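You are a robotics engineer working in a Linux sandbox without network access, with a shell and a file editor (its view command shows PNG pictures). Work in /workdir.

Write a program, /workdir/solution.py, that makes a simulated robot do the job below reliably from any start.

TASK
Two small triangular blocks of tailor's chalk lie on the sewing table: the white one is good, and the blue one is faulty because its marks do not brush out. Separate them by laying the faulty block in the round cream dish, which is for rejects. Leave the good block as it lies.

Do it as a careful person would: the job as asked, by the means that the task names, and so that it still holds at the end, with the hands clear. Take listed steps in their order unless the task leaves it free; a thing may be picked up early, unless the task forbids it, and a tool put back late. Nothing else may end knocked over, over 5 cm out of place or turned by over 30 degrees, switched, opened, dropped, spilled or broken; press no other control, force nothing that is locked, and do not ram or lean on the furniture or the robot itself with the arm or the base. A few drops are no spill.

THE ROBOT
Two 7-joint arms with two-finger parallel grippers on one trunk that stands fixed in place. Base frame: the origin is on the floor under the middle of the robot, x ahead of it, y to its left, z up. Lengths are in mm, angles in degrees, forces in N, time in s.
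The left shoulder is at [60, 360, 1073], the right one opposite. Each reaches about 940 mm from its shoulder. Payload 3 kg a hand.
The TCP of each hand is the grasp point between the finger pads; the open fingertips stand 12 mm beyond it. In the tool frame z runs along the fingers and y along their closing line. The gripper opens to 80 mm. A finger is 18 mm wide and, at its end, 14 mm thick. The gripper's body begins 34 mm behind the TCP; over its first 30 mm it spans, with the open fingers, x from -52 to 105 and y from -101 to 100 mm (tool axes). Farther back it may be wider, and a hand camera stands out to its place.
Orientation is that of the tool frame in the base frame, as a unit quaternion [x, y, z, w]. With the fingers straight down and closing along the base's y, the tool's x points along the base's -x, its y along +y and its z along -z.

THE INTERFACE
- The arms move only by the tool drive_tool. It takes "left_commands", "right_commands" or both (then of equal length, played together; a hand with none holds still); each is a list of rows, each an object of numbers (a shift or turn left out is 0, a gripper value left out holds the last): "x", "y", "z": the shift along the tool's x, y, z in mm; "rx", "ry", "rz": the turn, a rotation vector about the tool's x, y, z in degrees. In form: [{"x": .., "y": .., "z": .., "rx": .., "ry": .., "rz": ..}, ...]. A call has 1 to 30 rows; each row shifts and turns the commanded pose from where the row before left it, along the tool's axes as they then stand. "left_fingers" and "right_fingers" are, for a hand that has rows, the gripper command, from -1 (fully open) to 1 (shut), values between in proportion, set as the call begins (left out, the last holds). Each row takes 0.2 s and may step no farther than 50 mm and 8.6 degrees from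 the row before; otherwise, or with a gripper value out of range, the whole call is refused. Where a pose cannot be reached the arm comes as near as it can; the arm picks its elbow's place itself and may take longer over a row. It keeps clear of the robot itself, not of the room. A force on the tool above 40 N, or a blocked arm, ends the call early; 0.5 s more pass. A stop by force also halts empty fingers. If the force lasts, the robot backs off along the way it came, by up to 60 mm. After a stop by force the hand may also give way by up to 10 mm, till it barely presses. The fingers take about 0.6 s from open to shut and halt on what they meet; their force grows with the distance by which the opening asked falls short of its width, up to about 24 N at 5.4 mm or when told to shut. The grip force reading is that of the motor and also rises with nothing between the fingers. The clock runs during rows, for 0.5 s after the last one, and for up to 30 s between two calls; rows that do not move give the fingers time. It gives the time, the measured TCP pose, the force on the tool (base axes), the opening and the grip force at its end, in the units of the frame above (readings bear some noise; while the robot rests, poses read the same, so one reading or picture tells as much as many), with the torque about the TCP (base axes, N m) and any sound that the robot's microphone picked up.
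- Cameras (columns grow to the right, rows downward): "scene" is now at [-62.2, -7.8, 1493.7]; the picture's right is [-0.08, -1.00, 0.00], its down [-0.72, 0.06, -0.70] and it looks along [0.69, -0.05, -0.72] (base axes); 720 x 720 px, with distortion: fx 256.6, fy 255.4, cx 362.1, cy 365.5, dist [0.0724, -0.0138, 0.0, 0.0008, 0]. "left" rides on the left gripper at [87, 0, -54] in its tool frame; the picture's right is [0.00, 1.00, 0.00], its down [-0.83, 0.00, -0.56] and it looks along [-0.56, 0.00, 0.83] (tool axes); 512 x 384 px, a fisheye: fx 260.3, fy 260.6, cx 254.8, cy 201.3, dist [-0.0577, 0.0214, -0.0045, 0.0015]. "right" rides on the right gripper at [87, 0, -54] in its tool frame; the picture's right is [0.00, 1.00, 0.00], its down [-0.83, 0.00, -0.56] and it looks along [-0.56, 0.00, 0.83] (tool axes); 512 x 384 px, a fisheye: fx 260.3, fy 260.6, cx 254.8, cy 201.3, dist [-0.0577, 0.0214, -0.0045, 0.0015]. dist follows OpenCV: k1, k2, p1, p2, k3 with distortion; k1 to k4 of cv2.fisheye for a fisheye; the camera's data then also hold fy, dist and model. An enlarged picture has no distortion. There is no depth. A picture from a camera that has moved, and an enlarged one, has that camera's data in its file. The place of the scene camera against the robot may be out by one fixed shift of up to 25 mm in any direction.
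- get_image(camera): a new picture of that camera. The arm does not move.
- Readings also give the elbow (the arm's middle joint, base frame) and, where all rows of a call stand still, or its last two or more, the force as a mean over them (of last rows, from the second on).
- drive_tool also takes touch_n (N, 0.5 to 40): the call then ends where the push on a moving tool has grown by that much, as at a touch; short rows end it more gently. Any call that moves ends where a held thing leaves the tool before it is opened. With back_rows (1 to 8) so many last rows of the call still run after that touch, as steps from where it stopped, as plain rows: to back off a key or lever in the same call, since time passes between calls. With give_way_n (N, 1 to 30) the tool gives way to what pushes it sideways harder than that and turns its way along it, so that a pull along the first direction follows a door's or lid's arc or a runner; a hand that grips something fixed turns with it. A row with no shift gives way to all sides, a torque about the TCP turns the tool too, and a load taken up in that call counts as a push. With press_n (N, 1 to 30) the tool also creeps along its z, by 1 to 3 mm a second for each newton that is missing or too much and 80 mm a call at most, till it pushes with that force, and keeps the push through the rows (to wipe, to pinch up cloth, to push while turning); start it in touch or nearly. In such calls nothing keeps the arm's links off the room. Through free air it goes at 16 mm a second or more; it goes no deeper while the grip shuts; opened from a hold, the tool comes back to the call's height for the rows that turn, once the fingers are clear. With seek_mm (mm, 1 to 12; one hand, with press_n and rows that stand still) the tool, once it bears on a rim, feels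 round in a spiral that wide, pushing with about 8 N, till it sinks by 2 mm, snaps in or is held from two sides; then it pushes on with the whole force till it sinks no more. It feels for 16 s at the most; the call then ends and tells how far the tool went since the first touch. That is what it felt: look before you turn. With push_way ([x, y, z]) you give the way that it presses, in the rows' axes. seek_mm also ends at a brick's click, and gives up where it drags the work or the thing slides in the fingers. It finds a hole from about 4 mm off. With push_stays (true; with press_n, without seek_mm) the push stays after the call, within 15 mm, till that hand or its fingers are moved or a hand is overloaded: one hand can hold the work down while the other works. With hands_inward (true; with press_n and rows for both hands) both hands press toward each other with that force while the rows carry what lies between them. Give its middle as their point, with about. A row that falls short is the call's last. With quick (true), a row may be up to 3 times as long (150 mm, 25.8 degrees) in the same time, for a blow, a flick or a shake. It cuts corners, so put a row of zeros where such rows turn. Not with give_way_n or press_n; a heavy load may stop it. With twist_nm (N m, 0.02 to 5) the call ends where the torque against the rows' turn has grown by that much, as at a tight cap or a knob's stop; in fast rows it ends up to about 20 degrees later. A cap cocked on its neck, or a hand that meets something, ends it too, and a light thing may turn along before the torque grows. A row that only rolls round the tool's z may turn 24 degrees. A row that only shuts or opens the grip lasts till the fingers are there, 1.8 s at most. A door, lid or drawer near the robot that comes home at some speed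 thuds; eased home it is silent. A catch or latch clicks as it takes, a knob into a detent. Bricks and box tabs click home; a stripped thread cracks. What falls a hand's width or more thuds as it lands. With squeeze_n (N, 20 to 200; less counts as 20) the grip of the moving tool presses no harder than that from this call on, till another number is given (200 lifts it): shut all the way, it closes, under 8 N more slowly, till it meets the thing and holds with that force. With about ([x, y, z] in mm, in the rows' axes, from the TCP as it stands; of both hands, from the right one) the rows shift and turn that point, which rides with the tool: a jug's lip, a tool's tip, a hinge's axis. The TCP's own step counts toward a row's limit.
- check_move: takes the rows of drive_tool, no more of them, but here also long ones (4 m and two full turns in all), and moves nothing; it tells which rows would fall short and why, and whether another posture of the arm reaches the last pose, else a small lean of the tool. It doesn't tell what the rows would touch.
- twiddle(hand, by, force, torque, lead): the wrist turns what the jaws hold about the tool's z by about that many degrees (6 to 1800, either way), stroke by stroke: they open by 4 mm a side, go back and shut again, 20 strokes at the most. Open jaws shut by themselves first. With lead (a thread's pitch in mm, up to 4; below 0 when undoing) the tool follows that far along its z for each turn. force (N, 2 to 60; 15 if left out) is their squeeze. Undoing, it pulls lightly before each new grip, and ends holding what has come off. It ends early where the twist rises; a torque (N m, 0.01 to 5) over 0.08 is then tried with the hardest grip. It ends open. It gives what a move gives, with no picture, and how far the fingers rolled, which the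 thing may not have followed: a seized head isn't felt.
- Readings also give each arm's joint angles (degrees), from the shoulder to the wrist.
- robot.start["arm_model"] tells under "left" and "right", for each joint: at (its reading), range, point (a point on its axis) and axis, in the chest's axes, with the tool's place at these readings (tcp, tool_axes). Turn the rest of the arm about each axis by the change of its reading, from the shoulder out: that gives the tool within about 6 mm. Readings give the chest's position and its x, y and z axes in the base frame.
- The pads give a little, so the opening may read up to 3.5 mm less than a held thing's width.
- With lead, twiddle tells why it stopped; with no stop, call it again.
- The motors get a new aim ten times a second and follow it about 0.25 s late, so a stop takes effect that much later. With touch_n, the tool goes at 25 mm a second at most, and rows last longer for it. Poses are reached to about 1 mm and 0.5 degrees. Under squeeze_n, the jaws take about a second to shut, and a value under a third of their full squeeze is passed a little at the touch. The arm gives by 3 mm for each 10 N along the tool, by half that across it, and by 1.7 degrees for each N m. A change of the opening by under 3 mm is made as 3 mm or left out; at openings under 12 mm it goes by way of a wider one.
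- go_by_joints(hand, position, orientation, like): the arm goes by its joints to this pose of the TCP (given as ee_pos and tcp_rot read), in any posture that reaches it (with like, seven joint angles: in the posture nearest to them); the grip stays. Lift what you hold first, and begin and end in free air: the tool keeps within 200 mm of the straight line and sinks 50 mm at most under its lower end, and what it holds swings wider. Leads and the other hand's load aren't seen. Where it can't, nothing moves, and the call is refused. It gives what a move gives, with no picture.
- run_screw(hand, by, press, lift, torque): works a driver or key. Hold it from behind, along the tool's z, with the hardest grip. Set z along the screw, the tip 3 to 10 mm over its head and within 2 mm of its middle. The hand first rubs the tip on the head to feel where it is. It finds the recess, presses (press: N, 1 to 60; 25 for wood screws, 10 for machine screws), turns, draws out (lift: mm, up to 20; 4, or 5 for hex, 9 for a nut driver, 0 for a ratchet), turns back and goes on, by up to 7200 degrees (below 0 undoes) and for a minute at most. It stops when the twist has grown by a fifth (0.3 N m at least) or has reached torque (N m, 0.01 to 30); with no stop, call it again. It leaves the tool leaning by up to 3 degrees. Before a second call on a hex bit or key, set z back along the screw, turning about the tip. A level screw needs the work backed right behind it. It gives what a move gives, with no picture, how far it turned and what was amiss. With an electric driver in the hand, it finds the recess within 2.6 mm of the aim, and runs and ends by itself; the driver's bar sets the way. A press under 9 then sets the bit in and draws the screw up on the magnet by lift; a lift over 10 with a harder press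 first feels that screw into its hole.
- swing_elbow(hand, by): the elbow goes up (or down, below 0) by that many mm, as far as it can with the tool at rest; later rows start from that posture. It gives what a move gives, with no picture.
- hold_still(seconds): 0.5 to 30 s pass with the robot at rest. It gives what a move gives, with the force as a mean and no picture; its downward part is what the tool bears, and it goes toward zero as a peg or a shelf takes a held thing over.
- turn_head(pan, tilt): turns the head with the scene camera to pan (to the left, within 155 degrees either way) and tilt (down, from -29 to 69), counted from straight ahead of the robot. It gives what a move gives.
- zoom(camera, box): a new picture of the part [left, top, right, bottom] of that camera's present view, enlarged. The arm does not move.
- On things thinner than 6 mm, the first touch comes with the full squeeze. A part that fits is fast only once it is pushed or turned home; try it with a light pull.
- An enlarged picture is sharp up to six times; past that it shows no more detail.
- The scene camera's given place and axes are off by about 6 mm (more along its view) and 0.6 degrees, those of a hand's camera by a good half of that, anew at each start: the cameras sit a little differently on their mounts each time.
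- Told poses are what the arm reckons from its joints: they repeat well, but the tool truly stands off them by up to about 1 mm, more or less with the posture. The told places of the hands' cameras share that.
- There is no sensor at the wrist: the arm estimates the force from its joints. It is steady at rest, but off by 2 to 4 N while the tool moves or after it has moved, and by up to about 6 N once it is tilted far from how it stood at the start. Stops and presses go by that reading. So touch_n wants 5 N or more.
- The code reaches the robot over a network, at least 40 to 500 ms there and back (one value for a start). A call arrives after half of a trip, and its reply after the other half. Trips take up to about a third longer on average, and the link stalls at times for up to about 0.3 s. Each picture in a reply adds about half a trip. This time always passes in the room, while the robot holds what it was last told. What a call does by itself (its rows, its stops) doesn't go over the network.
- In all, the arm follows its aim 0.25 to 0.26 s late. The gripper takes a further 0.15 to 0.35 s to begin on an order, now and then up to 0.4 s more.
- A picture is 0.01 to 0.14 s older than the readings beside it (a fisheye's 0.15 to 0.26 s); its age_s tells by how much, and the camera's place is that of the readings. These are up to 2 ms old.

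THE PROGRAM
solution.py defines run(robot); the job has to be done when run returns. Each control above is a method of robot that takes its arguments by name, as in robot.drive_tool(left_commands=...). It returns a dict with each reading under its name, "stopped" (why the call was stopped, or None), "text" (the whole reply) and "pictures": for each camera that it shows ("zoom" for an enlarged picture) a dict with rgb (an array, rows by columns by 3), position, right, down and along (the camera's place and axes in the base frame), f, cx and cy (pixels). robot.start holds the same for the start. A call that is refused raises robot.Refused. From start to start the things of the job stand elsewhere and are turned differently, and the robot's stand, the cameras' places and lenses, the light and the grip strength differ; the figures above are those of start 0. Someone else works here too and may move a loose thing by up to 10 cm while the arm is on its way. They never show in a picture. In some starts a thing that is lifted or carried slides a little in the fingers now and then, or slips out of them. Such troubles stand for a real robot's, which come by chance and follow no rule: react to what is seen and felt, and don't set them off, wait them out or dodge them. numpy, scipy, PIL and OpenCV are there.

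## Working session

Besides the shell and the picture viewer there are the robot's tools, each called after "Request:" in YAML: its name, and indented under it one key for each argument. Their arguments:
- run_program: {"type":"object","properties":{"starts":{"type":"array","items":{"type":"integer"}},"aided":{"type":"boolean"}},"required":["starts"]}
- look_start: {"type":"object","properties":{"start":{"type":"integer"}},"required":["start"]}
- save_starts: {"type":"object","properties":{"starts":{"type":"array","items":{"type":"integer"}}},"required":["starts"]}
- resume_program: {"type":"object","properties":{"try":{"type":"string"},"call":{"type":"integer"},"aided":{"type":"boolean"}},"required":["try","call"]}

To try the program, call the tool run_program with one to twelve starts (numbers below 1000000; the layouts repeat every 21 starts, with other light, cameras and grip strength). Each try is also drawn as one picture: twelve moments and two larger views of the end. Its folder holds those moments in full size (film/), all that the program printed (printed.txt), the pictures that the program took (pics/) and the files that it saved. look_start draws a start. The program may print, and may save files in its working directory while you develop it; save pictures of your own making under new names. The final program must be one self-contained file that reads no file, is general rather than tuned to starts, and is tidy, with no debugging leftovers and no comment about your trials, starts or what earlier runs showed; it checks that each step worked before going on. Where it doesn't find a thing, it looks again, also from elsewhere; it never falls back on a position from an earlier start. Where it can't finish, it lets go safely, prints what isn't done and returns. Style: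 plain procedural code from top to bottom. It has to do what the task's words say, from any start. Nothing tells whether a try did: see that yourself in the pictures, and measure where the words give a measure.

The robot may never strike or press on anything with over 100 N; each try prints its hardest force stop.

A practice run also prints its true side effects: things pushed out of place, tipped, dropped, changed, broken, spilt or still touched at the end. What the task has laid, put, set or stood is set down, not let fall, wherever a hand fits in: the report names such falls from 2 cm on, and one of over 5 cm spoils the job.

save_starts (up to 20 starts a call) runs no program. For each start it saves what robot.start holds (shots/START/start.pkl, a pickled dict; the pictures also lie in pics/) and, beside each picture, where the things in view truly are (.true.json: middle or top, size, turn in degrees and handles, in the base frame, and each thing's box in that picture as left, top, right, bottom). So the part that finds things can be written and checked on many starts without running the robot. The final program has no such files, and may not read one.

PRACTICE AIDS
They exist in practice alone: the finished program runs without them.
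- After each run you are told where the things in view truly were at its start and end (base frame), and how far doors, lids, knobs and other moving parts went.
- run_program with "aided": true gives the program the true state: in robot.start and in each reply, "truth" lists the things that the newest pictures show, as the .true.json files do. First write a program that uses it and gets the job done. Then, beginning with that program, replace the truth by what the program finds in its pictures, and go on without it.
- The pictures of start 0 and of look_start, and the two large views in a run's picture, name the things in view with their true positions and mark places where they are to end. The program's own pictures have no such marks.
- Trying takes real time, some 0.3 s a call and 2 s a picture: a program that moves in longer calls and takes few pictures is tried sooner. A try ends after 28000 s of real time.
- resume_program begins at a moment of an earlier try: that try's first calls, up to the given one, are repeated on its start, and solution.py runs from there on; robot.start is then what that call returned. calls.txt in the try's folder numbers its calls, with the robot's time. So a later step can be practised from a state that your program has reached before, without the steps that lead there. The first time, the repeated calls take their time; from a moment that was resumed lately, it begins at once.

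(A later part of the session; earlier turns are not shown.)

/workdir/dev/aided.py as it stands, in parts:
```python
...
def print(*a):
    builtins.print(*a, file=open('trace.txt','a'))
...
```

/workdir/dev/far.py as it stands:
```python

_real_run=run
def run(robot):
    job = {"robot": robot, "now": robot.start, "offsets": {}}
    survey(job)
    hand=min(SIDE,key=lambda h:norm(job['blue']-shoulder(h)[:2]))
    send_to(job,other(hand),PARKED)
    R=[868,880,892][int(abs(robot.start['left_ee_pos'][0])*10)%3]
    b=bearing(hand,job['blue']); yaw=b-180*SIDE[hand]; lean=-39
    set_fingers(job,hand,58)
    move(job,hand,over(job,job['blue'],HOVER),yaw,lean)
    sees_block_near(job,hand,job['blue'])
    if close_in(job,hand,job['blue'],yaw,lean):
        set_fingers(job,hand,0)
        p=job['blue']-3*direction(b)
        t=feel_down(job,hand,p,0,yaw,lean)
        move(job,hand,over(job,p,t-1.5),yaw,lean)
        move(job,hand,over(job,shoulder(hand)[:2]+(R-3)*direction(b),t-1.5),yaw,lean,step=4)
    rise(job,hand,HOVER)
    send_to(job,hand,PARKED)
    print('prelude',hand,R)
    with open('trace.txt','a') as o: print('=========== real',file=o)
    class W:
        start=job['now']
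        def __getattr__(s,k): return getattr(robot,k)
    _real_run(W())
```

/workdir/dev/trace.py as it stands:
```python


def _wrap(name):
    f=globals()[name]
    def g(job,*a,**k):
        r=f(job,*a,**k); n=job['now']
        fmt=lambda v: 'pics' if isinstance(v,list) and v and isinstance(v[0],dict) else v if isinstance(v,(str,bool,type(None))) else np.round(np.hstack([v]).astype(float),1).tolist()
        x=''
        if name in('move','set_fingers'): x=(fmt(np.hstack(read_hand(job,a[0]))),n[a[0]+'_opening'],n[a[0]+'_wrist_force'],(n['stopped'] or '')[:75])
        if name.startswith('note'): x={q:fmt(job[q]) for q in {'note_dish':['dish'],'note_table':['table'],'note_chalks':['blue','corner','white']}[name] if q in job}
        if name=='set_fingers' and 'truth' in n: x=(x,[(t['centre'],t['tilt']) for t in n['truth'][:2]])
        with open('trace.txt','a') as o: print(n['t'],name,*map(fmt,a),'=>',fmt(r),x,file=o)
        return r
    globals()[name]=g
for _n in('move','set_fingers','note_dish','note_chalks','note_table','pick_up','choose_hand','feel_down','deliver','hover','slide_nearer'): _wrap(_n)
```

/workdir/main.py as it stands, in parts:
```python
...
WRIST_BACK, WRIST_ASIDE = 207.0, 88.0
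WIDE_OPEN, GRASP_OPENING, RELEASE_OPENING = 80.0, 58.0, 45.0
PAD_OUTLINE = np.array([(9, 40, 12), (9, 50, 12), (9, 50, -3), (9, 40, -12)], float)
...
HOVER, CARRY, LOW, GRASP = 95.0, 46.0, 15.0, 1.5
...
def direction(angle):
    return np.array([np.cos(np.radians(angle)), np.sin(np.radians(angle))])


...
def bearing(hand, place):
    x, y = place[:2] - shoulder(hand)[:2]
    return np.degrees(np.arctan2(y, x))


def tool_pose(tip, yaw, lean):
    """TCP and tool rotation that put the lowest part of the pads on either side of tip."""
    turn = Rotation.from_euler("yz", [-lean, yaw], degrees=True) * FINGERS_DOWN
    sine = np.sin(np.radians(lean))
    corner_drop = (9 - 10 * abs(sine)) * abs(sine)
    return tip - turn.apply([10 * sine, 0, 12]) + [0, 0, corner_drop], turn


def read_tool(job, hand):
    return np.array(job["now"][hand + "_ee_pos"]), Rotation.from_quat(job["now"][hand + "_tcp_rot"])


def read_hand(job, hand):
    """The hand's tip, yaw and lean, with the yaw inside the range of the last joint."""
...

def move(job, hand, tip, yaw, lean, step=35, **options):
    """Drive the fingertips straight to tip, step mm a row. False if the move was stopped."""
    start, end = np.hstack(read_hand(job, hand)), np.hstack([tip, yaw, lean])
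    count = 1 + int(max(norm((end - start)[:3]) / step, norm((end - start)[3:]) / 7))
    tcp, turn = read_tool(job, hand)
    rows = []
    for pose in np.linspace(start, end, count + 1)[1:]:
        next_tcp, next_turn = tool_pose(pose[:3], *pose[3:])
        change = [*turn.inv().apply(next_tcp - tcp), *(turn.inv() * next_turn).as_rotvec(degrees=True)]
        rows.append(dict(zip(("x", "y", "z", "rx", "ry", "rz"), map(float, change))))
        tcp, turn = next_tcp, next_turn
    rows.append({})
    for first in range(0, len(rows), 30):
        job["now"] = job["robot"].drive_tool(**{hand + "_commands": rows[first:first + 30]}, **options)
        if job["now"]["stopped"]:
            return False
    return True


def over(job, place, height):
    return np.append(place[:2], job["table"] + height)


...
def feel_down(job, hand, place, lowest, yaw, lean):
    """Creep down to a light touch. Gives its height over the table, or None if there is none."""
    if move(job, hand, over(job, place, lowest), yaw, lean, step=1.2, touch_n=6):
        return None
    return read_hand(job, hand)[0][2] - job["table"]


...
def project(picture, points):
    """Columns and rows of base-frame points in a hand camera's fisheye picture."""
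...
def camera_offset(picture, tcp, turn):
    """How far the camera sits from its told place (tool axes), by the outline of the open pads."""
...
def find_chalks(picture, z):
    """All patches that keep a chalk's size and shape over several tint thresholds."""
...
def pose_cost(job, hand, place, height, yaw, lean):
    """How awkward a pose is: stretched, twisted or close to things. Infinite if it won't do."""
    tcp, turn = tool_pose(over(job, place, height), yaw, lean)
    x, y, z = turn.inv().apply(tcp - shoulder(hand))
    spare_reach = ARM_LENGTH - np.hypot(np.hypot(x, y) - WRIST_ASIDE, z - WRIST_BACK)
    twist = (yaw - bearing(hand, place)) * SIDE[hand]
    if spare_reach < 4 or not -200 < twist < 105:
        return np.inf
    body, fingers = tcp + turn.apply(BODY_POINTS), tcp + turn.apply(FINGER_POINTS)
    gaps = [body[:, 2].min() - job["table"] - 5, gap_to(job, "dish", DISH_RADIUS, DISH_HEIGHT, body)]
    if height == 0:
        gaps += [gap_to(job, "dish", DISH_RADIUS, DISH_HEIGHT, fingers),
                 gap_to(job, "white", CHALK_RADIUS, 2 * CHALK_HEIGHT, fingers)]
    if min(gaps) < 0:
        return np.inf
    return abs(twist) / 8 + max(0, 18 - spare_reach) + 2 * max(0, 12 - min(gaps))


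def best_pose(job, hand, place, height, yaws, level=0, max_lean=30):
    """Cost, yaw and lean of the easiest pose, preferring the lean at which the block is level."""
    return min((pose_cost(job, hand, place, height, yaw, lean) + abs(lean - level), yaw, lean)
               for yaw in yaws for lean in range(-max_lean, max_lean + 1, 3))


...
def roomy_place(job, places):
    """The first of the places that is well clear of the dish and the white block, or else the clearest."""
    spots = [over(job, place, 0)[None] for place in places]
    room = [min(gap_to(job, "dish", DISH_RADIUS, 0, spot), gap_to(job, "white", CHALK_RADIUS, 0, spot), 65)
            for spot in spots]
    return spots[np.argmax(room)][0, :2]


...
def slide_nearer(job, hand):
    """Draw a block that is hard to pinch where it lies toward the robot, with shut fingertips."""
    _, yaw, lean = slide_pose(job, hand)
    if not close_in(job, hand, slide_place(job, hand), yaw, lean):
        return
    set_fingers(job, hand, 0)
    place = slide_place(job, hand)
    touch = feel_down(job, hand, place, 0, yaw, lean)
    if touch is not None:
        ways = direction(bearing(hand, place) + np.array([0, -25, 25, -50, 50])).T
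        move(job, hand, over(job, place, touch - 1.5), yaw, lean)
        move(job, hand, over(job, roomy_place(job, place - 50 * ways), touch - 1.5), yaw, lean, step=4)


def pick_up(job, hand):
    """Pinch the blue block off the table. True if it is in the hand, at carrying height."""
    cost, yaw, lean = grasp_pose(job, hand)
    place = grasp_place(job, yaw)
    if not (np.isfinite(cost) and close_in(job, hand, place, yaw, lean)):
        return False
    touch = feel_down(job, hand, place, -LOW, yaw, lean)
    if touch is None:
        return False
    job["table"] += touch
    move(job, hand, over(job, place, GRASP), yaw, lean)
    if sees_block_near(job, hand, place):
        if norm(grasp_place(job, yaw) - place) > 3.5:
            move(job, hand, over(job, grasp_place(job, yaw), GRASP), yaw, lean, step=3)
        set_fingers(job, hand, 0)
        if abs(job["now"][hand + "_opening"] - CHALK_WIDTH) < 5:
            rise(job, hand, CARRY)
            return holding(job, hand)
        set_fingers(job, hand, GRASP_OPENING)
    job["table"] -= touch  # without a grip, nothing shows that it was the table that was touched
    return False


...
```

```bash
cd /workdir && python3 - <<'E'
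s=open('main.py').read()
a=s.index('def move(job, hand'); b=s.index('def over(job')
s=s[:a]+'''def tool_path(start, end, step):
    """Tool poses between two hand poses. The wrist goes straight, which keeps it within reach."""
    count = 1 + int(max(norm((end - start)[:3]) / step, norm((end - start)[3:]) / 7))
    poses = np.linspace(start, end, count + 1)
    swing = (WRIST_BACK * np.sin(np.radians(poses[:, 4])) * direction(poses[:, 3])).T
    poses[:, :2] += swing - np.linspace(swing[0], swing[-1], count + 1)
    return [tool_pose(pose[:3], *pose[3:]) for pose in poses[1:]]


def rows_between(tcp, turn, next_tcp, next_turn):
    """Rows of drive_tool from one tool pose to a nearby one."""
    change = np.hstack([turn.inv().apply(next_tcp - tcp), (turn.inv() * next_turn).as_rotvec(degrees=True)])
    count = 1 + int(max(norm(change[:3]) / ROW_SHIFT, norm(change[3:]) / ROW_TURN))
    return [dict(zip(("x", "y", "z", "rx", "ry", "rz"), (change / count).tolist()))] * count


def move(job, hand, tip, yaw, lean, step=35, **options):
    """Drive the fingertips to tip, step mm a row. False if the move was stopped or fell short."""
    path = tool_path(np.hstack(read_hand(job, hand)), np.hstack([tip, yaw, lean]), step)
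    while path:
        pose, rows = read_tool(job, hand), []
        while path and len(rows) < 28:
            rows += rows_between(*pose, *path[0])
            pose = path.pop(0)
        job["now"] = job["robot"].drive_tool(**{hand + "_commands": rows + [{}]}, **options)
        tcp, turn = read_tool(job, hand)
        if job["now"]["stopped"] or norm(tcp - pose[0]) > 8 or (turn.inv() * pose[1]).magnitude() > 0.05:
            return False
    return True


'''+s[b:]
s=s.replace('''WIDE_OPEN, GRASP''','''ROW_SHIFT, ROW_TURN = 48.0, 8.4
WIDE_OPEN, GRASP''',1)
s=s.replace('''    if move(job, hand, over(job, place, lowest), yaw, lean, step=1.2, touch_n=6):
        return None
    return read_hand(job, hand)[0][2] - job["table"]
''','''    move(job, hand, over(job, place, lowest), yaw, lean, step=1.2, touch_n=6)
    return read_hand(job, hand)[0][2] - job["table"] if job["now"]["stopped"] else None
''')
s=s.replace('''    """How awkward a pose is: stretched, twisted or close to things. Infinite if it won't do."""''','''    """How awkward a pose is, for being stretched or close to things. Infinite if it won't do."""''')
s=s.replace('return abs(twist) / 8 + max(0, 18','return max(0, 18')
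s=s.replace('''    """Cost, yaw and lean of the easiest pose, preferring the lean at which the block is level."""
    return min((pose_cost(job, hand, place, height, yaw, lean) + abs(lean - level), yaw, lean)
               for yaw in yaws for lean in range(-max_lean, max_lean + 1, 3))
''','''    """Cost, yaw and lean of the easiest pose: near the present yaw, and the lean at which the block is level."""
    present = read_hand(job, hand)[1]
    return min((pose_cost(job, hand, place, height, yaw, lean) + abs(lean - level) + abs(yaw - present) / 8,
                yaw, lean) for yaw in yaws for lean in range(-max_lean, max_lean + 1, 3))
''')
s=s.replace('''    touch = feel_down(job, hand, place, 0, yaw, lean)
    if touch is not None:
        ways = direction(bearing(hand, place) + np.array([0, -25, 25, -50, 50])).T
        move(job, hand, over(job, place, touch - 1.5), yaw, lean)
        move(job, hand, over(job, roomy_place(job, place - 50 * ways), touch - 1.5), yaw, lean, step=4)
''','''    touch = feel_down(job, hand, place, -LOW, yaw, lean)
    if touch is not None:
        goal = roomy_place(job, place - 50 * direction(bearing(hand, place) + np.array([0, -25, 25, -50, 50])).T)
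        downward = read_tool(job, hand)[1].inv().apply([0, 0, -1]).tolist()
        move(job, hand, over(job, goal, touch), yaw, lean, step=4, press_n=9, push_way=downward)
''')
open('main.py','w').write(s)
t=open('dev/far.py').read()
t=t.replace("""        move(job,hand,over(job,p,t-1.5),yaw,lean)
""","").replace("t-1.5),yaw,lean,step=4)","t),yaw,lean,step=4,press_n=9,push_way=read_tool(job, hand)[1].inv().apply([0, 0, -1]).tolist())")
open('dev/far.py','w').write(t)
E
cat main.py dev/trace.py dev/far.py > solution.py
```

```text
(no output)
```

Request:
run_program:
  starts: [115,116,124,106]
  aided: true

```text
start 115: the program ran to its end; ended at 324 s after 176 calls; force stops 0; side effects: none; picture: runs/012_start115/film.png
truly, at the start (base frame, mm): tailor chalk middle [795.0, 84.0, 753.0], turned 40.0 degrees; button dish middle [702.0, -128.0, 767.0], turned -70.0 degrees; tailor chalk middle [779.0, -10.0, 753.0], turned -102.0 degrees; pen cap middle [864.0, -317.0, 757.0], turned -18.0 degrees; felt pen middle [882.0, -259.0, 756.0], turned -18.0 degrees
truly, at the end (base frame, mm): tailor chalk middle [834.0, 60.0, 763.0], turned 70.0 degrees; button dish middle [702.0, -128.0, 767.0], turned -70.0 degrees; tailor chalk middle [779.0, -10.0, 753.0], turned -102.0 degrees; bobbin cover middle [1053.0, 140.0, 822.0], slid to 0.0 (shut 0.0, open 32.0); reverse lever middle [1045.0, -74.0, 910.0], slid to -0.0 (shut 0.0, open 20.0); accessory drawer middle [1079.0, 24.0, 778.0], slid to 0.0 (shut 0.0, open 95.0); stitch selector dial middle [1043.0, -122.0, 904.0], turned to 60.0 degrees (shut 0.0, open 180.0); stitch length dial middle [1044.0, -91.0, 984.0], turned to 100.0 degrees (shut 0.0, open 200.0); needle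 bar middle [1101.0, 139.0, 884.0], slid to 0.0 (shut 0.0, open 26.0); needle position dial middle [1071.0, 17.0, 1020.0], turned to 24.0 degrees (shut 0.0, open 48.0); thread tension dial middle [1071.0, 104.0, 1020.0], turned to 41.1 degrees (shut 0.0, open 110.0); sewing machine middle [1113.0, -1.0, 902.0], turned -90.0 degrees; presser foot middle [1113.0, 140.0, 855.0], slid to 8.0 (shut 0.0, open 9.0); bobbin middle [1009.0, 282.0, 760.0], turned -90.0 degrees; stitch width dial middle [1071.0, -94.0, 1020.0], turned to 0.0 degrees (shut 0.0, open 88.0); felt pen middle [882.0, -259.0, 756.0], turned -18.0 degrees
truly, parts that move: thread tension dial turns from 0 (shut) to 110 (open) degrees: 41.1 at the start, 41.1 to 41.1 on the way, 41.1 at the end; bobbin cover slides from 0 (shut) to 32 (open) mm: 0 at the start, 0 to 0 on the way, 0 at the end; needle bar slides from 0 (shut) to 26 (open) mm: 0 at the start, 0 to 0 on the way, 0 at the end; needle position dial turns from 0 (shut) to 48 (open) degrees: 24 at the start, 24 to 24 on the way, 24 at the end; stitch length dial turns from 0 (shut) to 200 (open) degrees: 100 at the start, 100 to 100 on the way, 100 at the end; stitch selector dial turns from 0 (shut) to 180 (open) degrees: 60 at the start, 60 to 60 on the way, 60 at the end; reverse lever slides from 0 (shut) to 20 (open) mm: -0 at the start, -0 to -0 on the way, -0 at the end; stitch width dial turns from 0 (shut) to 88 (open) degrees: 0 at the start, 0 to 0 on the way, 0 at the end
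prelude left 880
Not done: the blue block could not be brought into the dish.

start 116: the program ran to its end; ended at 111 s after 45 calls; force stops 0; side effects: none; picture: runs/012_start116/film.png
truly, at the start (base frame, mm): tailor chalk middle [851.0, -203.0, 753.0], turned -62.0 degrees; button dish middle [692.0, -182.0, 767.0], turned -95.0 degrees; tailor chalk middle [668.0, 282.0, 753.0], turned -111.0 degrees
truly, at the end (base frame, mm): tailor chalk middle [690.0, -175.0, 760.0], turned -44.0 degrees; button dish middle [692.0, -182.0, 767.0], turned -95.0 degrees; tailor chalk middle [668.0, 282.0, 753.0], turned -111.0 degrees; pen cap middle [914.0, -317.0, 757.0], turned -18.0 degrees; felt pen middle [932.0, -258.0, 756.0], turned -18.0 degrees; stitch length dial middle [1094.0, -91.0, 984.0], turned to 100.0 degrees (shut 0.0, open 200.0); stitch selector dial middle [1093.0, -122.0, 904.0], turned to 60.0 degrees (shut 0.0, open 180.0); reverse lever middle [1095.0, -74.0, 910.0], slid to -0.0 (shut 0.0, open 20.0); bobbin middle [1059.0, 283.0, 760.0], turned -90.0 degrees; sewing pedal middle [1009.0, -460.0, 787.0], turned to -0.0 degrees (shut 0.0, open 12.0); thread tension dial middle [1121.0, 104.0, 1020.0], turned to 41.1 degrees (shut 0.0, open 110.0); empty bobbin middle [1059.0, 330.0, 760.0], turned -90.0 degrees; lint brush middle [1061.0, -300.0, 754.0], turned 10.0 degrees; fabric swatch middle [989.0, 458.0, 750.0], its own corners [[906.0, 501.0, 750.0], [912.0, 413.0, 750.0], [1071.0, 417.0, 750.0], [1065.0, 505.0, 750.0]], 100% lying open
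truly, parts that move: stitch length dial turns from 0 (shut) to 200 (open) degrees: 100 at the start, 100 to 100 on the way, 100 at the end; stitch selector dial turns from 0 (shut) to 180 (open) degrees: 60 at the start, 60 to 60 on the way, 60 at the end; reverse lever slides from 0 (shut) to 20 (open) mm: -0 at the start, -0 to -0 on the way, -0 at the end; sewing pedal turns from 0 (shut) to 12 (open) degrees: -0 at the start, -0 to -0 on the way, -0 at the end; power switch slides from 0 (shut) to 9 (open) mm: -0 at the start, -0 to -0 on the way, -0 at the end; handwheel turns from 0 (shut) to 360 (open) degrees: -0 at the start, -0 to -0 on the way, -0 at the end; accessory drawer slides from 0 (shut) to 95 (open) mm: 0 at the start, 0 to 0 on the way, 0 at the end; bobbin cover slides from 0 (shut) to 32 (open) mm: 0 at the start, 0 to 0 on the way, 0 at the end
prelude right 868
Done: the blue block lies in the dish.

start 124: the program ran to its end; ended at 124 s after 60 calls; force stops 0; side effects: none; picture: runs/012_start124/film.png
truly, at the start (base frame, mm): tailor chalk middle [881.0, 336.0, 753.0], turned -38.0 degrees; button dish middle [719.0, 19.0, 767.0], turned -149.0 degrees; tailor chalk middle [679.0, 389.0, 753.0], turned -63.0 degrees; pen cap middle [914.0, -317.0, 757.0], turned -18.0 degrees; felt pen middle [932.0, -258.0, 756.0], turned -18.0 degrees
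truly, at the end (base frame, mm): tailor chalk middle [722.0, 26.0, 760.0], turned -41.0 degrees; button dish middle [719.0, 19.0, 767.0], turned -149.0 degrees; tailor chalk middle [679.0, 389.0, 753.0], turned -63.0 degrees; pen cap middle [914.0, -317.0, 757.0], turned -18.0 degrees; felt pen middle [932.0, -258.0, 756.0], turned -18.0 degrees; stitch length dial middle [1094.0, -91.0, 984.0], turned to 100.0 degrees (shut 0.0, open 200.0); stitch selector dial middle [1093.0, -122.0, 904.0], turned to 60.0 degrees (shut 0.0, open 180.0); reverse lever middle [1095.0, -74.0, 910.0], slid to -0.0 (shut 0.0, open 20.0); bobbin middle [1059.0, 283.0, 760.0], turned -90.0 degrees; thread tension dial middle [1121.0, 104.0, 1020.0], turned to 41.1 degrees (shut 0.0, open 110.0); sewing pedal middle [1009.0, -460.0, 787.0], turned to -0.0 degrees (shut 0.0, open 12.0); stitch width dial middle [1121.0, -93.0, 1020.0], turned to 0.0 degrees (shut 0.0, open 88.0); empty bobbin middle [1059.0, 330.0, 760.0], turned -90.0 degrees; fabric swatch middle [989.0, 458.0, 750.0], its own corners [[906.0, 501.0, 750.0], [912.0, 413.0, 750.0], [1071.0, 417.0, 750.0], [1065.0, 505.0, 750.0]], 100% lying open; lint brush middle [1061.0, -300.0, 754.0], turned 10.0 degrees
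truly, parts that move: stitch length dial turns from 0 (shut) to 200 (open) degrees: 100 at the start, 100 to 100 on the way, 100 at the end; stitch selector dial turns from 0 (shut) to 180 (open) degrees: 60 at the start, 60 to 60 on the way, 60 at the end; reverse lever slides from 0 (shut) to 20 (open) mm: -0 at the start, -0 to -0 on the way, -0 at the end; sewing pedal turns from 0 (shut) to 12 (open) degrees: -0 at the start, -0 to -0 on the way, -0 at the end; stitch width dial turns from 0 (shut) to 88 (open) degrees: 0 at the start, 0 to 0 on the way, 0 at the end; thread tension dial turns from 0 (shut) to 110 (open) degrees: 41.1 at the start, 41.1 to 41.1 on the way, 41.1 at the end; bobbin cover slides from 0 (shut) to 32 (open) mm: 0 at the start, 0 to 0 on the way, 0 at the end; needle bar slides from 0 (shut) to 26 (open) mm: 0 at the start, 0 to 0 on the way, 0 at the end
prelude left 892
Done: the blue block lies in the dish.

start 106: the program crashed; ended at 30 s after 14 calls; force stops 0; side effects: chalk blue is still touched; picture: runs/012_start106/film.png
truly, at the start (base frame, mm): tailor chalk middle [818.0, 44.0, 753.0], turned 46.0 degrees; button dish middle [670.0, -19.0, 767.0], turned 90.0 degrees; tailor chalk middle [671.0, 473.0, 753.0], turned 151.0 degrees; pen cap middle [864.0, -317.0, 757.0], turned -18.0 degrees; felt pen middle [882.0, -258.0, 756.0], turned -18.0 degrees
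truly, at the end (base frame, mm): tailor chalk middle [817.0, 45.0, 753.0], turned 46.0 degrees; button dish middle [670.0, -19.0, 767.0], turned 90.0 degrees; bobbin cover middle [1053.0, 140.0, 822.0], slid to 0.0 (shut 0.0, open 32.0); accessory drawer middle [1079.0, 24.0, 778.0], slid to 0.0 (shut 0.0, open 95.0); reverse lever middle [1045.0, -74.0, 910.0], slid to -0.0 (shut 0.0, open 20.0); bobbin middle [1009.0, 283.0, 760.0], turned -90.0 degrees; felt pen middle [882.0, -258.0, 756.0], turned -18.0 degrees; stitch selector dial middle [1043.0, -122.0, 904.0], turned to 60.0 degrees (shut 0.0, open 180.0); presser foot middle [1113.0, 140.0, 855.0], slid to 8.0 (shut 0.0, open 9.0); sewing machine middle [1113.0, -1.0, 902.0], turned -90.0 degrees; stitch length dial middle [1044.0, -91.0, 984.0], turned to 100.0 degrees (shut 0.0, open 200.0); needle position dial middle [1071.0, 17.0, 1020.0], turned to 24.0 degrees (shut 0.0, open 48.0); bobbin tray middle [1030.0, 330.0, 756.0], turned -90.0 degrees; thread tension dial middle [1071.0, 104.0, 1020.0], turned to 41.1 degrees (shut 0.0, open 110.0); pen cap middle [864.0, -317.0, 757.0], turned -18.0 degrees; stitch width dial middle [1071.0, -93.0, 1020.0], turned to 0.0 degrees (shut 0.0, open 88.0)
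truly, parts that move: stitch length dial turns from 0 (shut) to 200 (open) degrees: 100 at the start, 100 to 100 on the way, 100 at the end; stitch selector dial turns from 0 (shut) to 180 (open) degrees: 60 at the start, 60 to 60 on the way, 60 at the end; reverse lever slides from 0 (shut) to 20 (open) mm: -0 at the start, -0 to -0 on the way, -0 at the end; stitch width dial turns from 0 (shut) to 88 (open) degrees: 0 at the start, 0 to 0 on the way, 0 at the end; sewing pedal turns from 0 (shut) to 12 (open) degrees: -0 at the start, -0 to -0 on the way, -0 at the end; handwheel turns from 0 (shut) to 360 (open) degrees: -0 at the start, -0 to -0 on the way, -0 at the end; needle position dial turns from 0 (shut) to 48 (open) degrees: 24 at the start, 24 to 24 on the way, 24 at the end; thread tension dial turns from 0 (shut) to 110 (open) degrees: 41.1 at the start, 41.1 to 41.1 on the way, 41.1 at the end
Traceback (most recent call last):
  File "solution.py", line 598, in run
    move(job,hand,over(job,shoulder(hand)[:2]+(R-3)*direction(b),t),yaw,lean,step=4,press_n=9,push_way=read_tool(job, hand)[1].inv().apply([0, 0, -1]).tolist())
                  ~~~~^^^^^^^^^^^^^^^^^^^^^^^^^^^^^^^^^^^^^^^^^^^^^
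  File "solution.py", line 126, in over
    return np.append(place[:2], job["table"] + height)
                                ~~~~~~~~~~~~~^~~~~~~~
TypeError: unsupported operand type(s) for +: 'float' and 'NoneType'
```

```bash
cd /workdir && grep -v note_dish runs/012_start115/trace.txt | sed -n '7,48p' | cut -c1-190; echo; tail -4 runs/012_start106/trace.txt | cut -c1-200; tail -4 runs/012_start106/calls.txt; echo;  sed -n '/=== real/,/slide_nearer/p' runs/012_start124/trace.txt | grep -v note_dish | cut -c1-170
```

```text
20.7 move left [792.5, 81.5, 847.2] [-200.8] [-39.0] => True ([791.9, 81.3, 846.8, -200.7, -39.5], 58.1, [-1.7, 1.4, -1.1], '')
20.7 note_chalks pics => [1.0] {'blue': [800.2, 80.1], 'corner': [11.3], 'white': [778.3, -10.2]}
23.6 move left [800.2, 80.1, 798.2] [-200.8] [-39.0] => True ([799.8, 79.7, 798.8, -200.8, -38.9], 58.1, [-0.7, 0.2, 1.5], '')
26.3 move left [800.2, 80.1, 767.2] [-200.8] [-39.0] => True ([800.4, 80.8, 766.3, -200.7, -39.0], 58.1, [1.0, 1.0, -0.1], '')
26.3 note_chalks pics => [1.0] {'blue': [800.1, 79.5], 'corner': [10.6], 'white': [778.2, -11.0]}
29.0 set_fingers left [0.0] => None (([800.5, 80.8, 766.4, -200.7, -39.0], 0.0, [1.0, 1.0, -0.2], ''), [([795.0, 84.0, 753.0], 0), ([702.0, -128.0, 767.0], 0)])
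32.6 move left [797.3, 80.6, 752.2] [-200.8] [-39.0] => False ([797.5, 81.1, 756.6, -200.7, -39.0], 0.0, [0.0, -0.8, 1.7], 'stopped in row 13 (left hand): the force on the tool changed by as
32.6 feel_down left [797.3, 80.6] [0.0] [-200.8] [-39.0] => [4.5] 
38.4 move left [879.7, 48.3, 756.6] [-200.8] [-39.0] => True ([880.2, 46.8, 756.3, -200.8, -39.1], 0.0, [-6.5, 3.2, 9.7], '')
41.2 move left [880.2, 46.8, 847.2] [-200.8] [-39.1] => True ([880.2, 46.3, 840.4, -201.1, -39.0], 0.0, [-1.4, 0.3, -0.4], '')
49.5 move left [500.0, 450.0, 1020.0] [0.0] [0.0] => True ([500.2, 450.7, 1020.0, 0.1, -0.1], 79.9, [0.2, 0.8, -0.7], '')
=========== real
52.5 move right [700.0, -230.0, 990.0] [0.0] [0.0] => True ([700.0, -230.3, 989.9, 0.0, -0.0], 79.9, [0.4, -0.6, -1.0], '')
56.2 move left [700.0, 230.0, 990.0] [0.0] [0.0] => True ([700.1, 229.5, 990.0, -0.0, -0.1], 79.9, [0.2, 2.7, -0.1], '')
56.2 note_table pics => [1.0] {'table': [751.8]}
56.2 note_chalks pics => [1.0] {'blue': [857.9, 54.4], 'corner': [10.1], 'white': [774.3, -7.8]}
56.2 choose_hand => left 
63.0 move right [500.0, -450.0, 1020.0] [0.0] [0.0] => True ([500.0, -450.0, 1019.8, 0.0, 0.1], 79.9, [1.9, -0.5, -0.4], '')
65.4 set_fingers left [58.0] => None (([700.4, 229.4, 990.4, -0.0, -0.1], 58.1, [-1.3, 1.5, -0.2], ''), [([861.0, 57.0, 753.0], 0), ([702.0, -128.0, 767.0], 0)])
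68.3 move left [857.9, 54.4, 846.8] [-21.0] [21.0] => True ([858.1, 53.9, 848.2, -20.9, 21.2], 58.1, [0.4, 0.4, -1.1], '')
68.3 note_chalks pics => [1.0] {'blue': [858.0, 54.5], 'corner': [9.5], 'white': [772.4, -7.9]}
68.3 hover left => True 
71.4 move left [850.7, 57.2, 797.8] [-21.0] [21.0] => True ([850.2, 57.5, 797.9, -20.9, 21.2], 58.1, [0.1, 0.4, -0.4], '')
74.1 move left [850.7, 57.2, 766.8] [-21.0] [21.0] => True ([851.5, 57.3, 766.8, -20.9, 20.6], 58.1, [-0.4, 0.7, 0.1], '')
74.1 note_chalks pics => [1.0] {'blue': [852.3, 56.7], 'corner': [10.8], 'white': [772.4, -7.9]}
76.9 set_fingers left [0.0] => None (([851.4, 57.3, 766.8, -20.8, 20.6], 0.0, [-0.4, 0.6, 0.1], ''), [([861.0, 57.0, 753.0], 0), ([702.0, -128.0, 767.0], 0)])
80.7 move left [845.0, 59.5, 736.8] [-21.0] [21.0] => False ([849.0, 58.1, 756.6, -21.4, 21.2], 0.0, [0.4, 0.5, 0.3], 'stopped in row 14 (left hand): the force on the tool changed by as much
80.7 feel_down left [845.0, 59.5] [-15.0] [-21.0] [21.0] => [4.8] 
84.7 move left [798.3, 77.3, 756.6] [-21.0] [21.0] => False ([802.1, 76.0, 749.5, -20.9, 21.5], 0.0, [6.4, -1.9, 8.0], '')
84.7 slide_nearer left => None 
87.7 move left [802.1, 76.0, 846.8] [-20.9] [21.5] => True ([799.9, 77.2, 840.5, -20.8, 20.9], 0.0, [0.3, 1.0, -1.1], '')
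90.3 move left [700.0, 230.0, 990.0] [0.0] [0.0] => True ([699.8, 229.9, 990.0, 0.2, 0.2], 79.9, [-0.6, 0.3, -0.2], '')
93.2 move right [700.0, -230.0, 990.0] [0.0] [0.0] => True ([699.9, -230.1, 989.3, 0.0, 0.0], 79.9, [-1.5, -0.5, -2.2], '')
93.2 note_chalks pics => [0.0] {'blue': [852.3, 56.7], 'corner': [10.8], 'white': [770.7, -10.2]}
96.8 move right [620.0, -160.0, 1020.0] [0.0] [0.0] => True ([620.1, -159.9, 1021.4, 0.0, 0.1], 79.9, [0.6, -1.1, -0.7], '')
98.9 move left [620.0, 160.0, 1020.0] [0.0] [0.0] => True ([619.7, 160.0, 1019.6, -0.2, 0.1], 79.9, [1.2, 0.0, -0.7], '')
98.9 note_chalks pics => [1.0] {'blue': [836.1, 51.1], 'corner': [-20.2], 'white': [773.9, -8.1]}
98.9 choose_hand => left 
103.6 move right [500.0, -450.0, 1020.0] [0.0] [0.0] => True ([499.7, -450.1, 1019.6, 0.0, 0.1], 79.9, [0.5, -0.2, -1.2], '')
105.2 set_fingers left [58.0] => None (([619.9, 160.1, 1019.6, -0.2, 0.1], 57.8, [1.5, 0.3, -1.1], ''), [([834.0, 60.0, 763.0], 90), ([702.0, -128.0, 767.0], 0)])
108.2 move left [836.1, 51.1, 846.8] [9.8] [15.0] => True ([835.7, 50.2, 846.3, 9.8, 14.3], 57.8, [-1.2, 0.0, 0.8], '')
108.2 note_chalks pics => [0.0] {'blue': [836.1, 51.1], 'corner': [-20.2], 'white': [772.4, -10.3]}

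23.5 note_chalks pics => [1.0] {'blue': [823.8, 40.9], 'corner': [15.8], 'white': [666.5, 473.5]}
25.8 set_fingers left [0.0] => None (([823.9, 39.9, 768.1, -203.2, -39.1], 0.0, [-3.5, 0.4, -2.5], ''), [([818.0, 44.0, 753.0], 0), ([670.0, -19.0, 767.0], 0)])
29.6 move left [821.1, 42.1, 752.9] [-203.1] [-39.0] => True ([821.6, 42.2, 756.2, -203.1, -39.0], 0.0, [-1.7, -0.1, 2.1], '')
29.6 feel_down left [821.1, 42.1] [0.0] [-203.1] [-39.0] => None 
11 23.5 s drive_tool
12 23.7 s get_image
13 25.8 s drive_tool
14 29.6 s drive_tool

=========== real
41.5 move left [700.0, 230.0, 990.0] [0.0] [0.0] => True ([700.0, 229.6, 990.2, 0.0, -0.0], 80.1, [0.2, 0.5, 0.0], '')
44.3 move right [700.0, -230.0, 990.0] [0.0] [0.0] => True ([700.0, -229.3, 990.3, 0.0, -0.0], 80.1, [-0.1, 0.0, 1.1], '')
44.3 note_table pics => [1.0] {'table': [749.4]}
44.3 note_chalks pics => [1.0] {'blue': [942.7, 328.5], 'corner': [50.9], 'white': [672.5, 387.3]}
44.3 choose_hand => left 
49.7 move right [500.0, -450.0, 1020.0] [0.0] [0.0] => True ([500.2, -450.3, 1020.4, 0.0, 0.1], 80.1, [0.3, -0.5, -1.4], '')
50.9 set_fingers left [58.0] => None (([699.8, 229.8, 990.5, 0.0, 0.1], 58.0, [0.7, 0.6, -1.0], ''), [([950.0, 334.0, 753.0], 0), ([719.0, 19.0, 767.0], 0)])
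57.1 move left [942.7, 328.5, 844.4] [-182.0] [-36.0] => True ([942.8, 328.8, 844.0, -181.9, -35.9], 58.0, [0.9, 0.1, -1.0], '')
57.1 note_chalks pics => [1.0] {'blue': [948.7, 328.5], 'corner': [52.2], 'white': [672.5, 387.3]}
57.1 hover left => True 
59.2 move left [940.9, 328.8, 795.4] [-182.0] [-36.0] => True ([940.7, 327.5, 795.5, -182.3, -36.0], 58.0, [1.9, -0.5, -0.4], '')
61.6 move left [940.9, 328.8, 764.4] [-182.0] [-36.0] => True ([941.7, 329.6, 763.9, -181.8, -36.0], 58.0, [-0.3, 1.3, -1.0], '')
61.6 note_chalks pics => [1.0] {'blue': [948.4, 328.8], 'corner': [52.4], 'white': [672.5, 387.3]}
63.5 set_fingers left [0.0] => None (([941.7, 329.7, 764.1, -181.8, -36.0], 0.0, [-0.3, 1.3, -1.1], ''), [([950.0, 334.0, 753.0], 0), ([719.0, 19.0, 767.0], 0)])
66.2 move left [940.6, 329.1, 734.4] [-182.0] [-36.0] => False ([941.5, 329.4, 756.8, -181.8, -36.0], 0.0, [0.6, -0.4, 2.5], 'stopped in row 10 (left hand): the force on 
66.2 feel_down left [940.6, 329.1] [-15.0] [-182.0] [-36.0] => [7.4] 
69.6 move left [890.6, 330.8, 756.8] [-182.0] [-36.0] => True ([892.4, 331.4, 756.9, -182.0, -36.6], 0.0, [5.6, 0.1, 8.8], '')
69.6 slide_nearer left => None 
```

View /workdir/runs/012_start115/film.png

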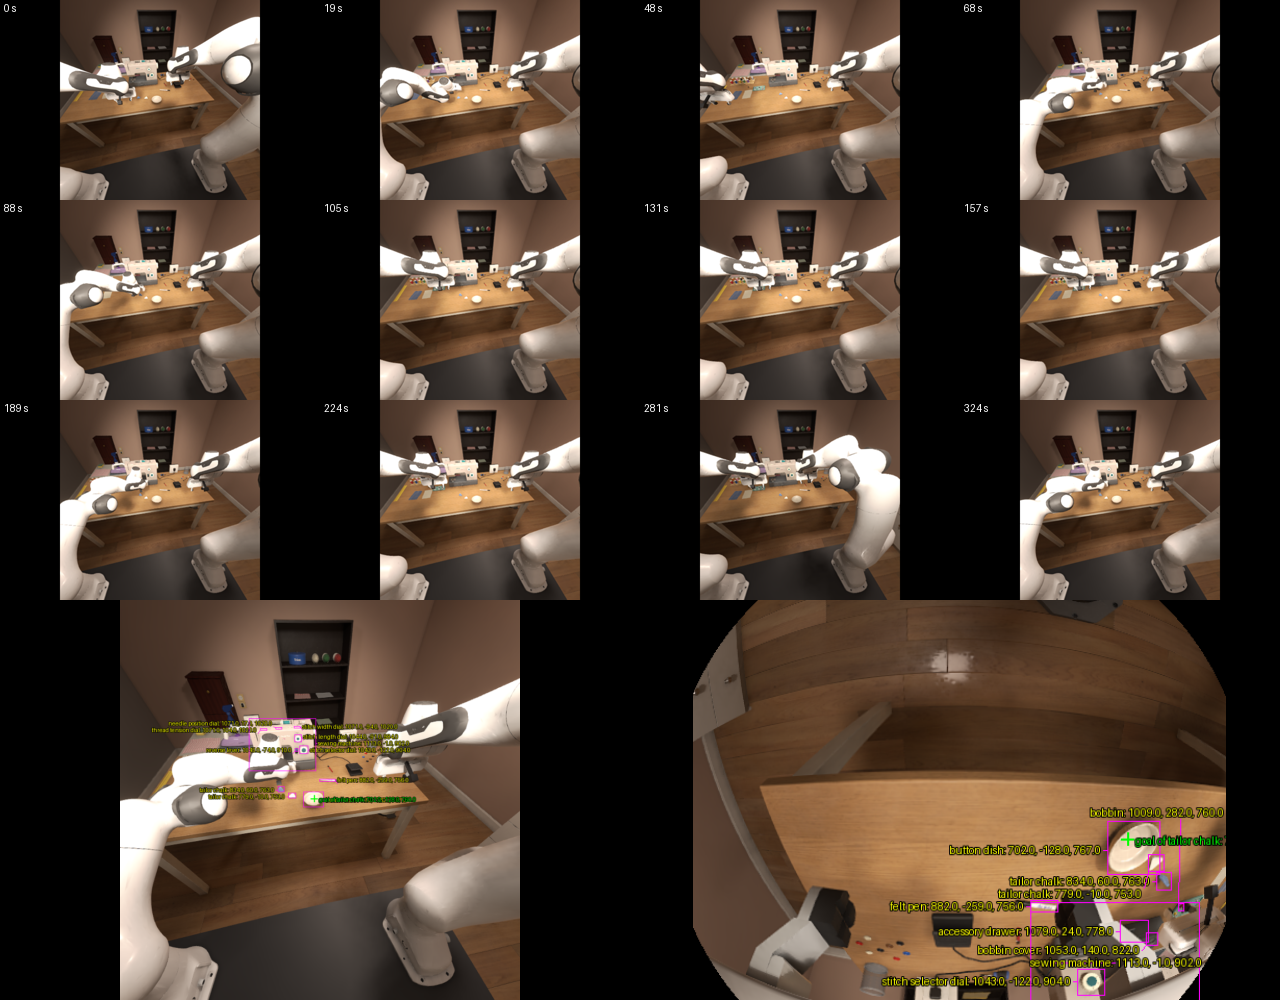

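```bash
cd /workdir && grep -n get_image runs/012_start115/calls.txt | head -9; ls runs/012_start115/pics | head -30 | tr '\n' ' '; cat runs/012_start115/pics/003_left.json
```

```text
3:3 4.6 s get_image
4:4 5.3 s get_image
9:9 21.1 s get_image
12:12 26.8 s get_image
21:21 56.7 s get_image
22:22 57.4 s get_image
26:26 68.8 s get_image
29:29 74.6 s get_image
36:36 93.7 s get_image
000_left.json 000_left.png 000_right.json 000_right.png 000_scene.json 000_scene.png 003_left.json 003_left.png 004_right.json 004_right.png 012_left.json 012_left.png 016_left.json 016_left.png 029_left.json 029_left.png 030_right.json 030_right.png 036_left.json 036_left.png 040_left.json 040_left.png 050_left.json 050_left.png 051_right.json 051_right.png 055_left.json 055_left.png 056_right.json 056_right.png {"position": [614.4, 230.1, 1054.5], "right": [0.0011, 1.0, 0.0022], "down": [0.8283, -0.0022, 0.5603], "along": [0.5603, 0.0012, -0.8283], "f": 260.3, "cx": 254.8, "cy": 201.3, "fy": 260.6, "dist": [-0.0577, 0.0214, -0.0045, 0.0015], "model": "fisheye", "age_s": 0.229}
```

```bash
cd /workdir && cat > dev/pic.py <<'E'
import sys,json; sys.path.insert(0,'.')
from main import *
from PIL import Image
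def load(path):
    p={k:(np.array(v) if isinstance(v,list) else v) for k,v in json.load(open(path+'.json')).items()}
    p['rgb']=np.array(Image.open(path+'.png').convert('RGB')); return p
E
cat > dev/m8.py <<'E'
from pic import *
d='runs/012_start115/pics/'
p0=load(d+'029_left'); tcp0,turn0=tool_pose(np.array([700.1,229.5,990.0]),0,-0.1)
off=camera_offset(p0,tcp0,turn0); print(off, turn0.inv().apply(p0['position']-tcp0), turn0.inv().apply(p0['along']))
ims=[]
for name,pose,op in (('029_left',(700.1,229.5,990.0,0,-0.1),80),('040_left',(851.5,57.3,766.8,-20.9,20.6),58.1)):
    p=load(d+name); tcp,turn=tool_pose(np.array(pose[:3]),*pose[3:])
    p['position']=p['position']+turn.apply(off)
    for z in (750,751.8): print(name,z,[(c['place'].round(1),round(c['corner'])) for c in find_chalks(p,z)])
    im=cv2.resize(p['rgb'],None,fx=3,fy=3,interpolation=cv2.INTER_CUBIC)
    for m in ([1,1,1],[1,-1,1]):
        P=(PAD_OUTLINE-[0,(80-op)/2,0])*m
        uv=(np.array(project(p,tcp+turn.apply(P))).T*3+1).round().astype(int)
        cv2.polylines(im,[uv],False,(0,255,0),1)
    ims.append(im[250:900,200:1336])
Image.fromarray(np.vstack(ims)).save('dev/a.png')
E
PYTHONPATH=dev python3 dev/m8.py
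```

```text
Traceback (most recent call last):
  File "/workdir/dev/m8.py", line 1, in <module>
    from pic import *
  File "/workdir/dev/pic.py", line 2, in <module>
    from main import *
  File "/workdir/main.py", line 8, in <module>
    import cv2
ModuleNotFoundError: No module named 'cv2'
```

View /workdir/dev/a.png

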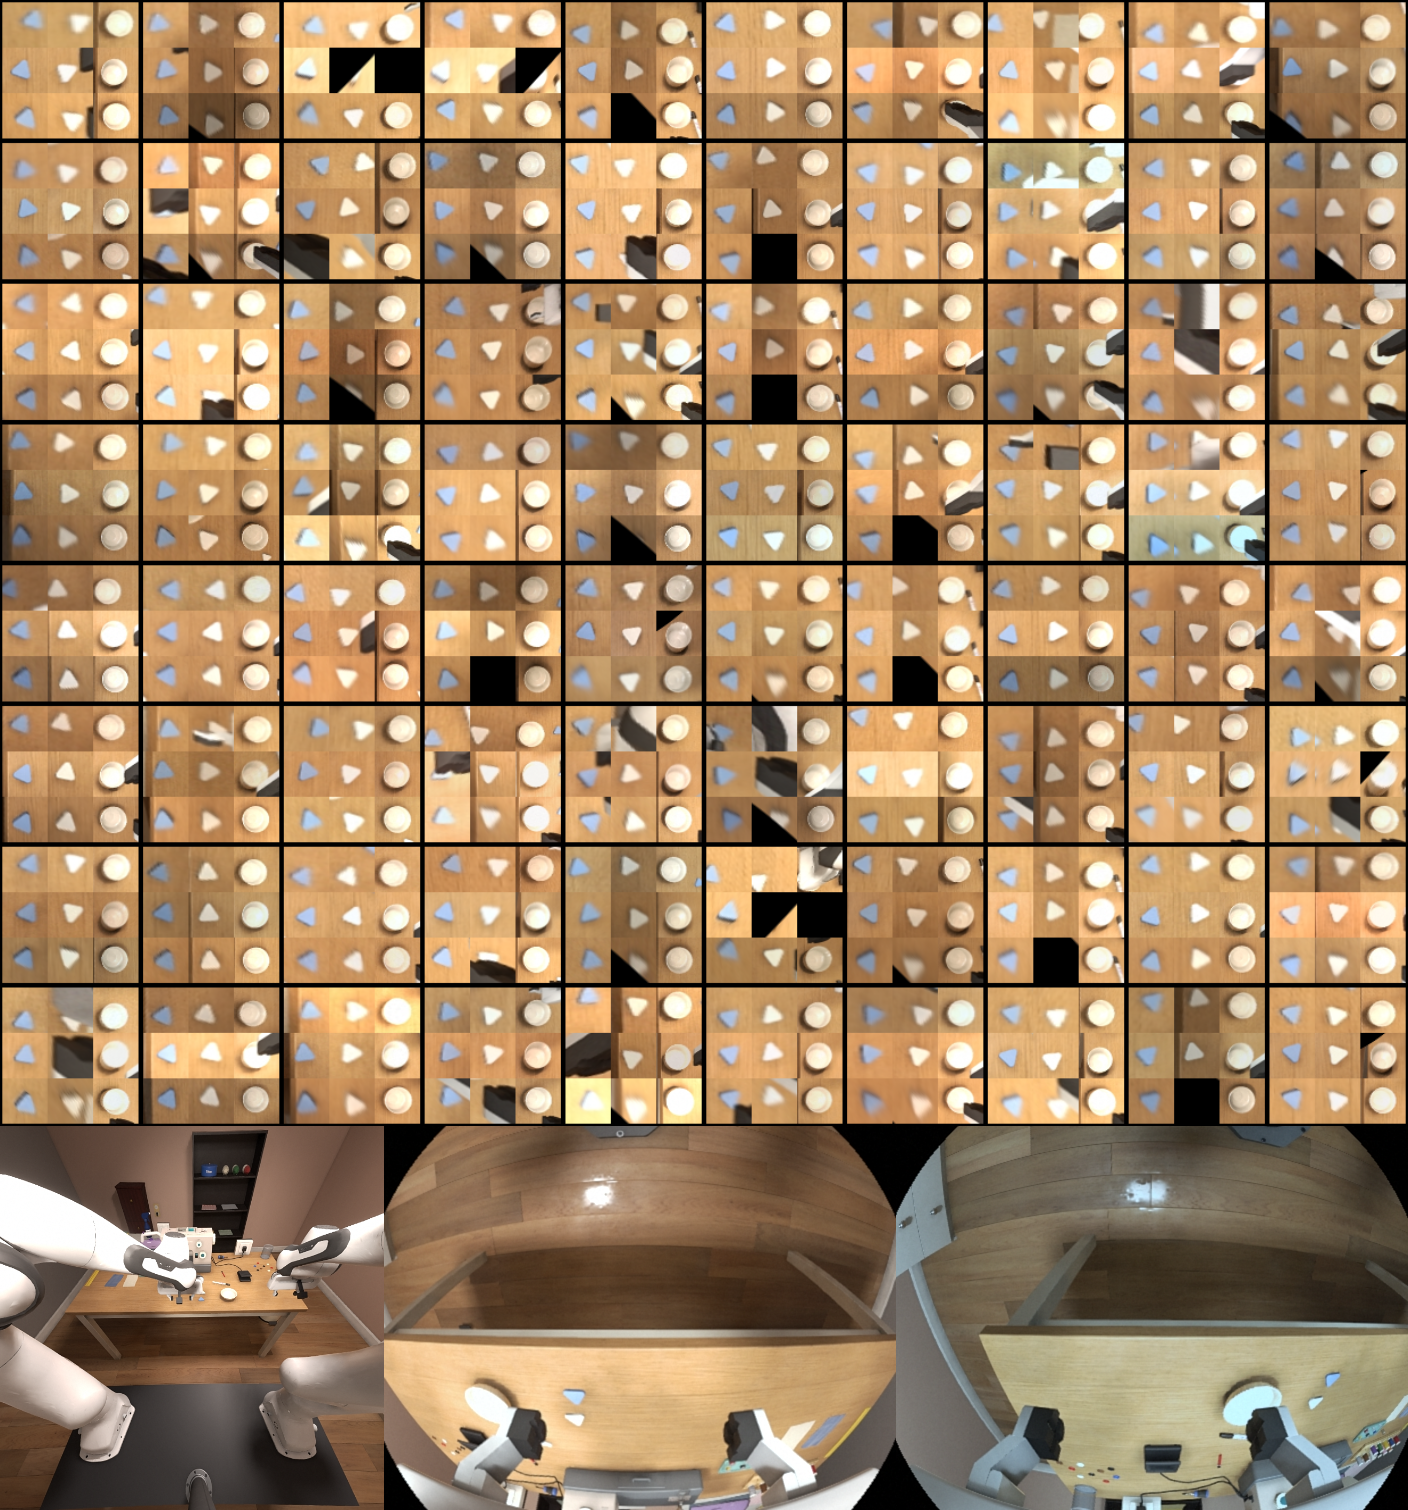

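```bash
cd /workdir && python3 dev/m8.py
```

```text
[-1.6  1.4  3.2] [ 85.19496342   0.5        -52.33569685] [-0.56144515  0.0038      0.82752135]
029_left 750 [(array([771.8, -10.5]), -11), (array([859.4,  53.3]), 10)]
029_left 751.8 [(array([770.8,  -9. ]), -12), (array([857.9,  54.4]), 10)]
040_left 750 [(array([856.2,  55. ]), 11)]
040_left 751.8 [(array([852.1,  56.7]), 11)]
```

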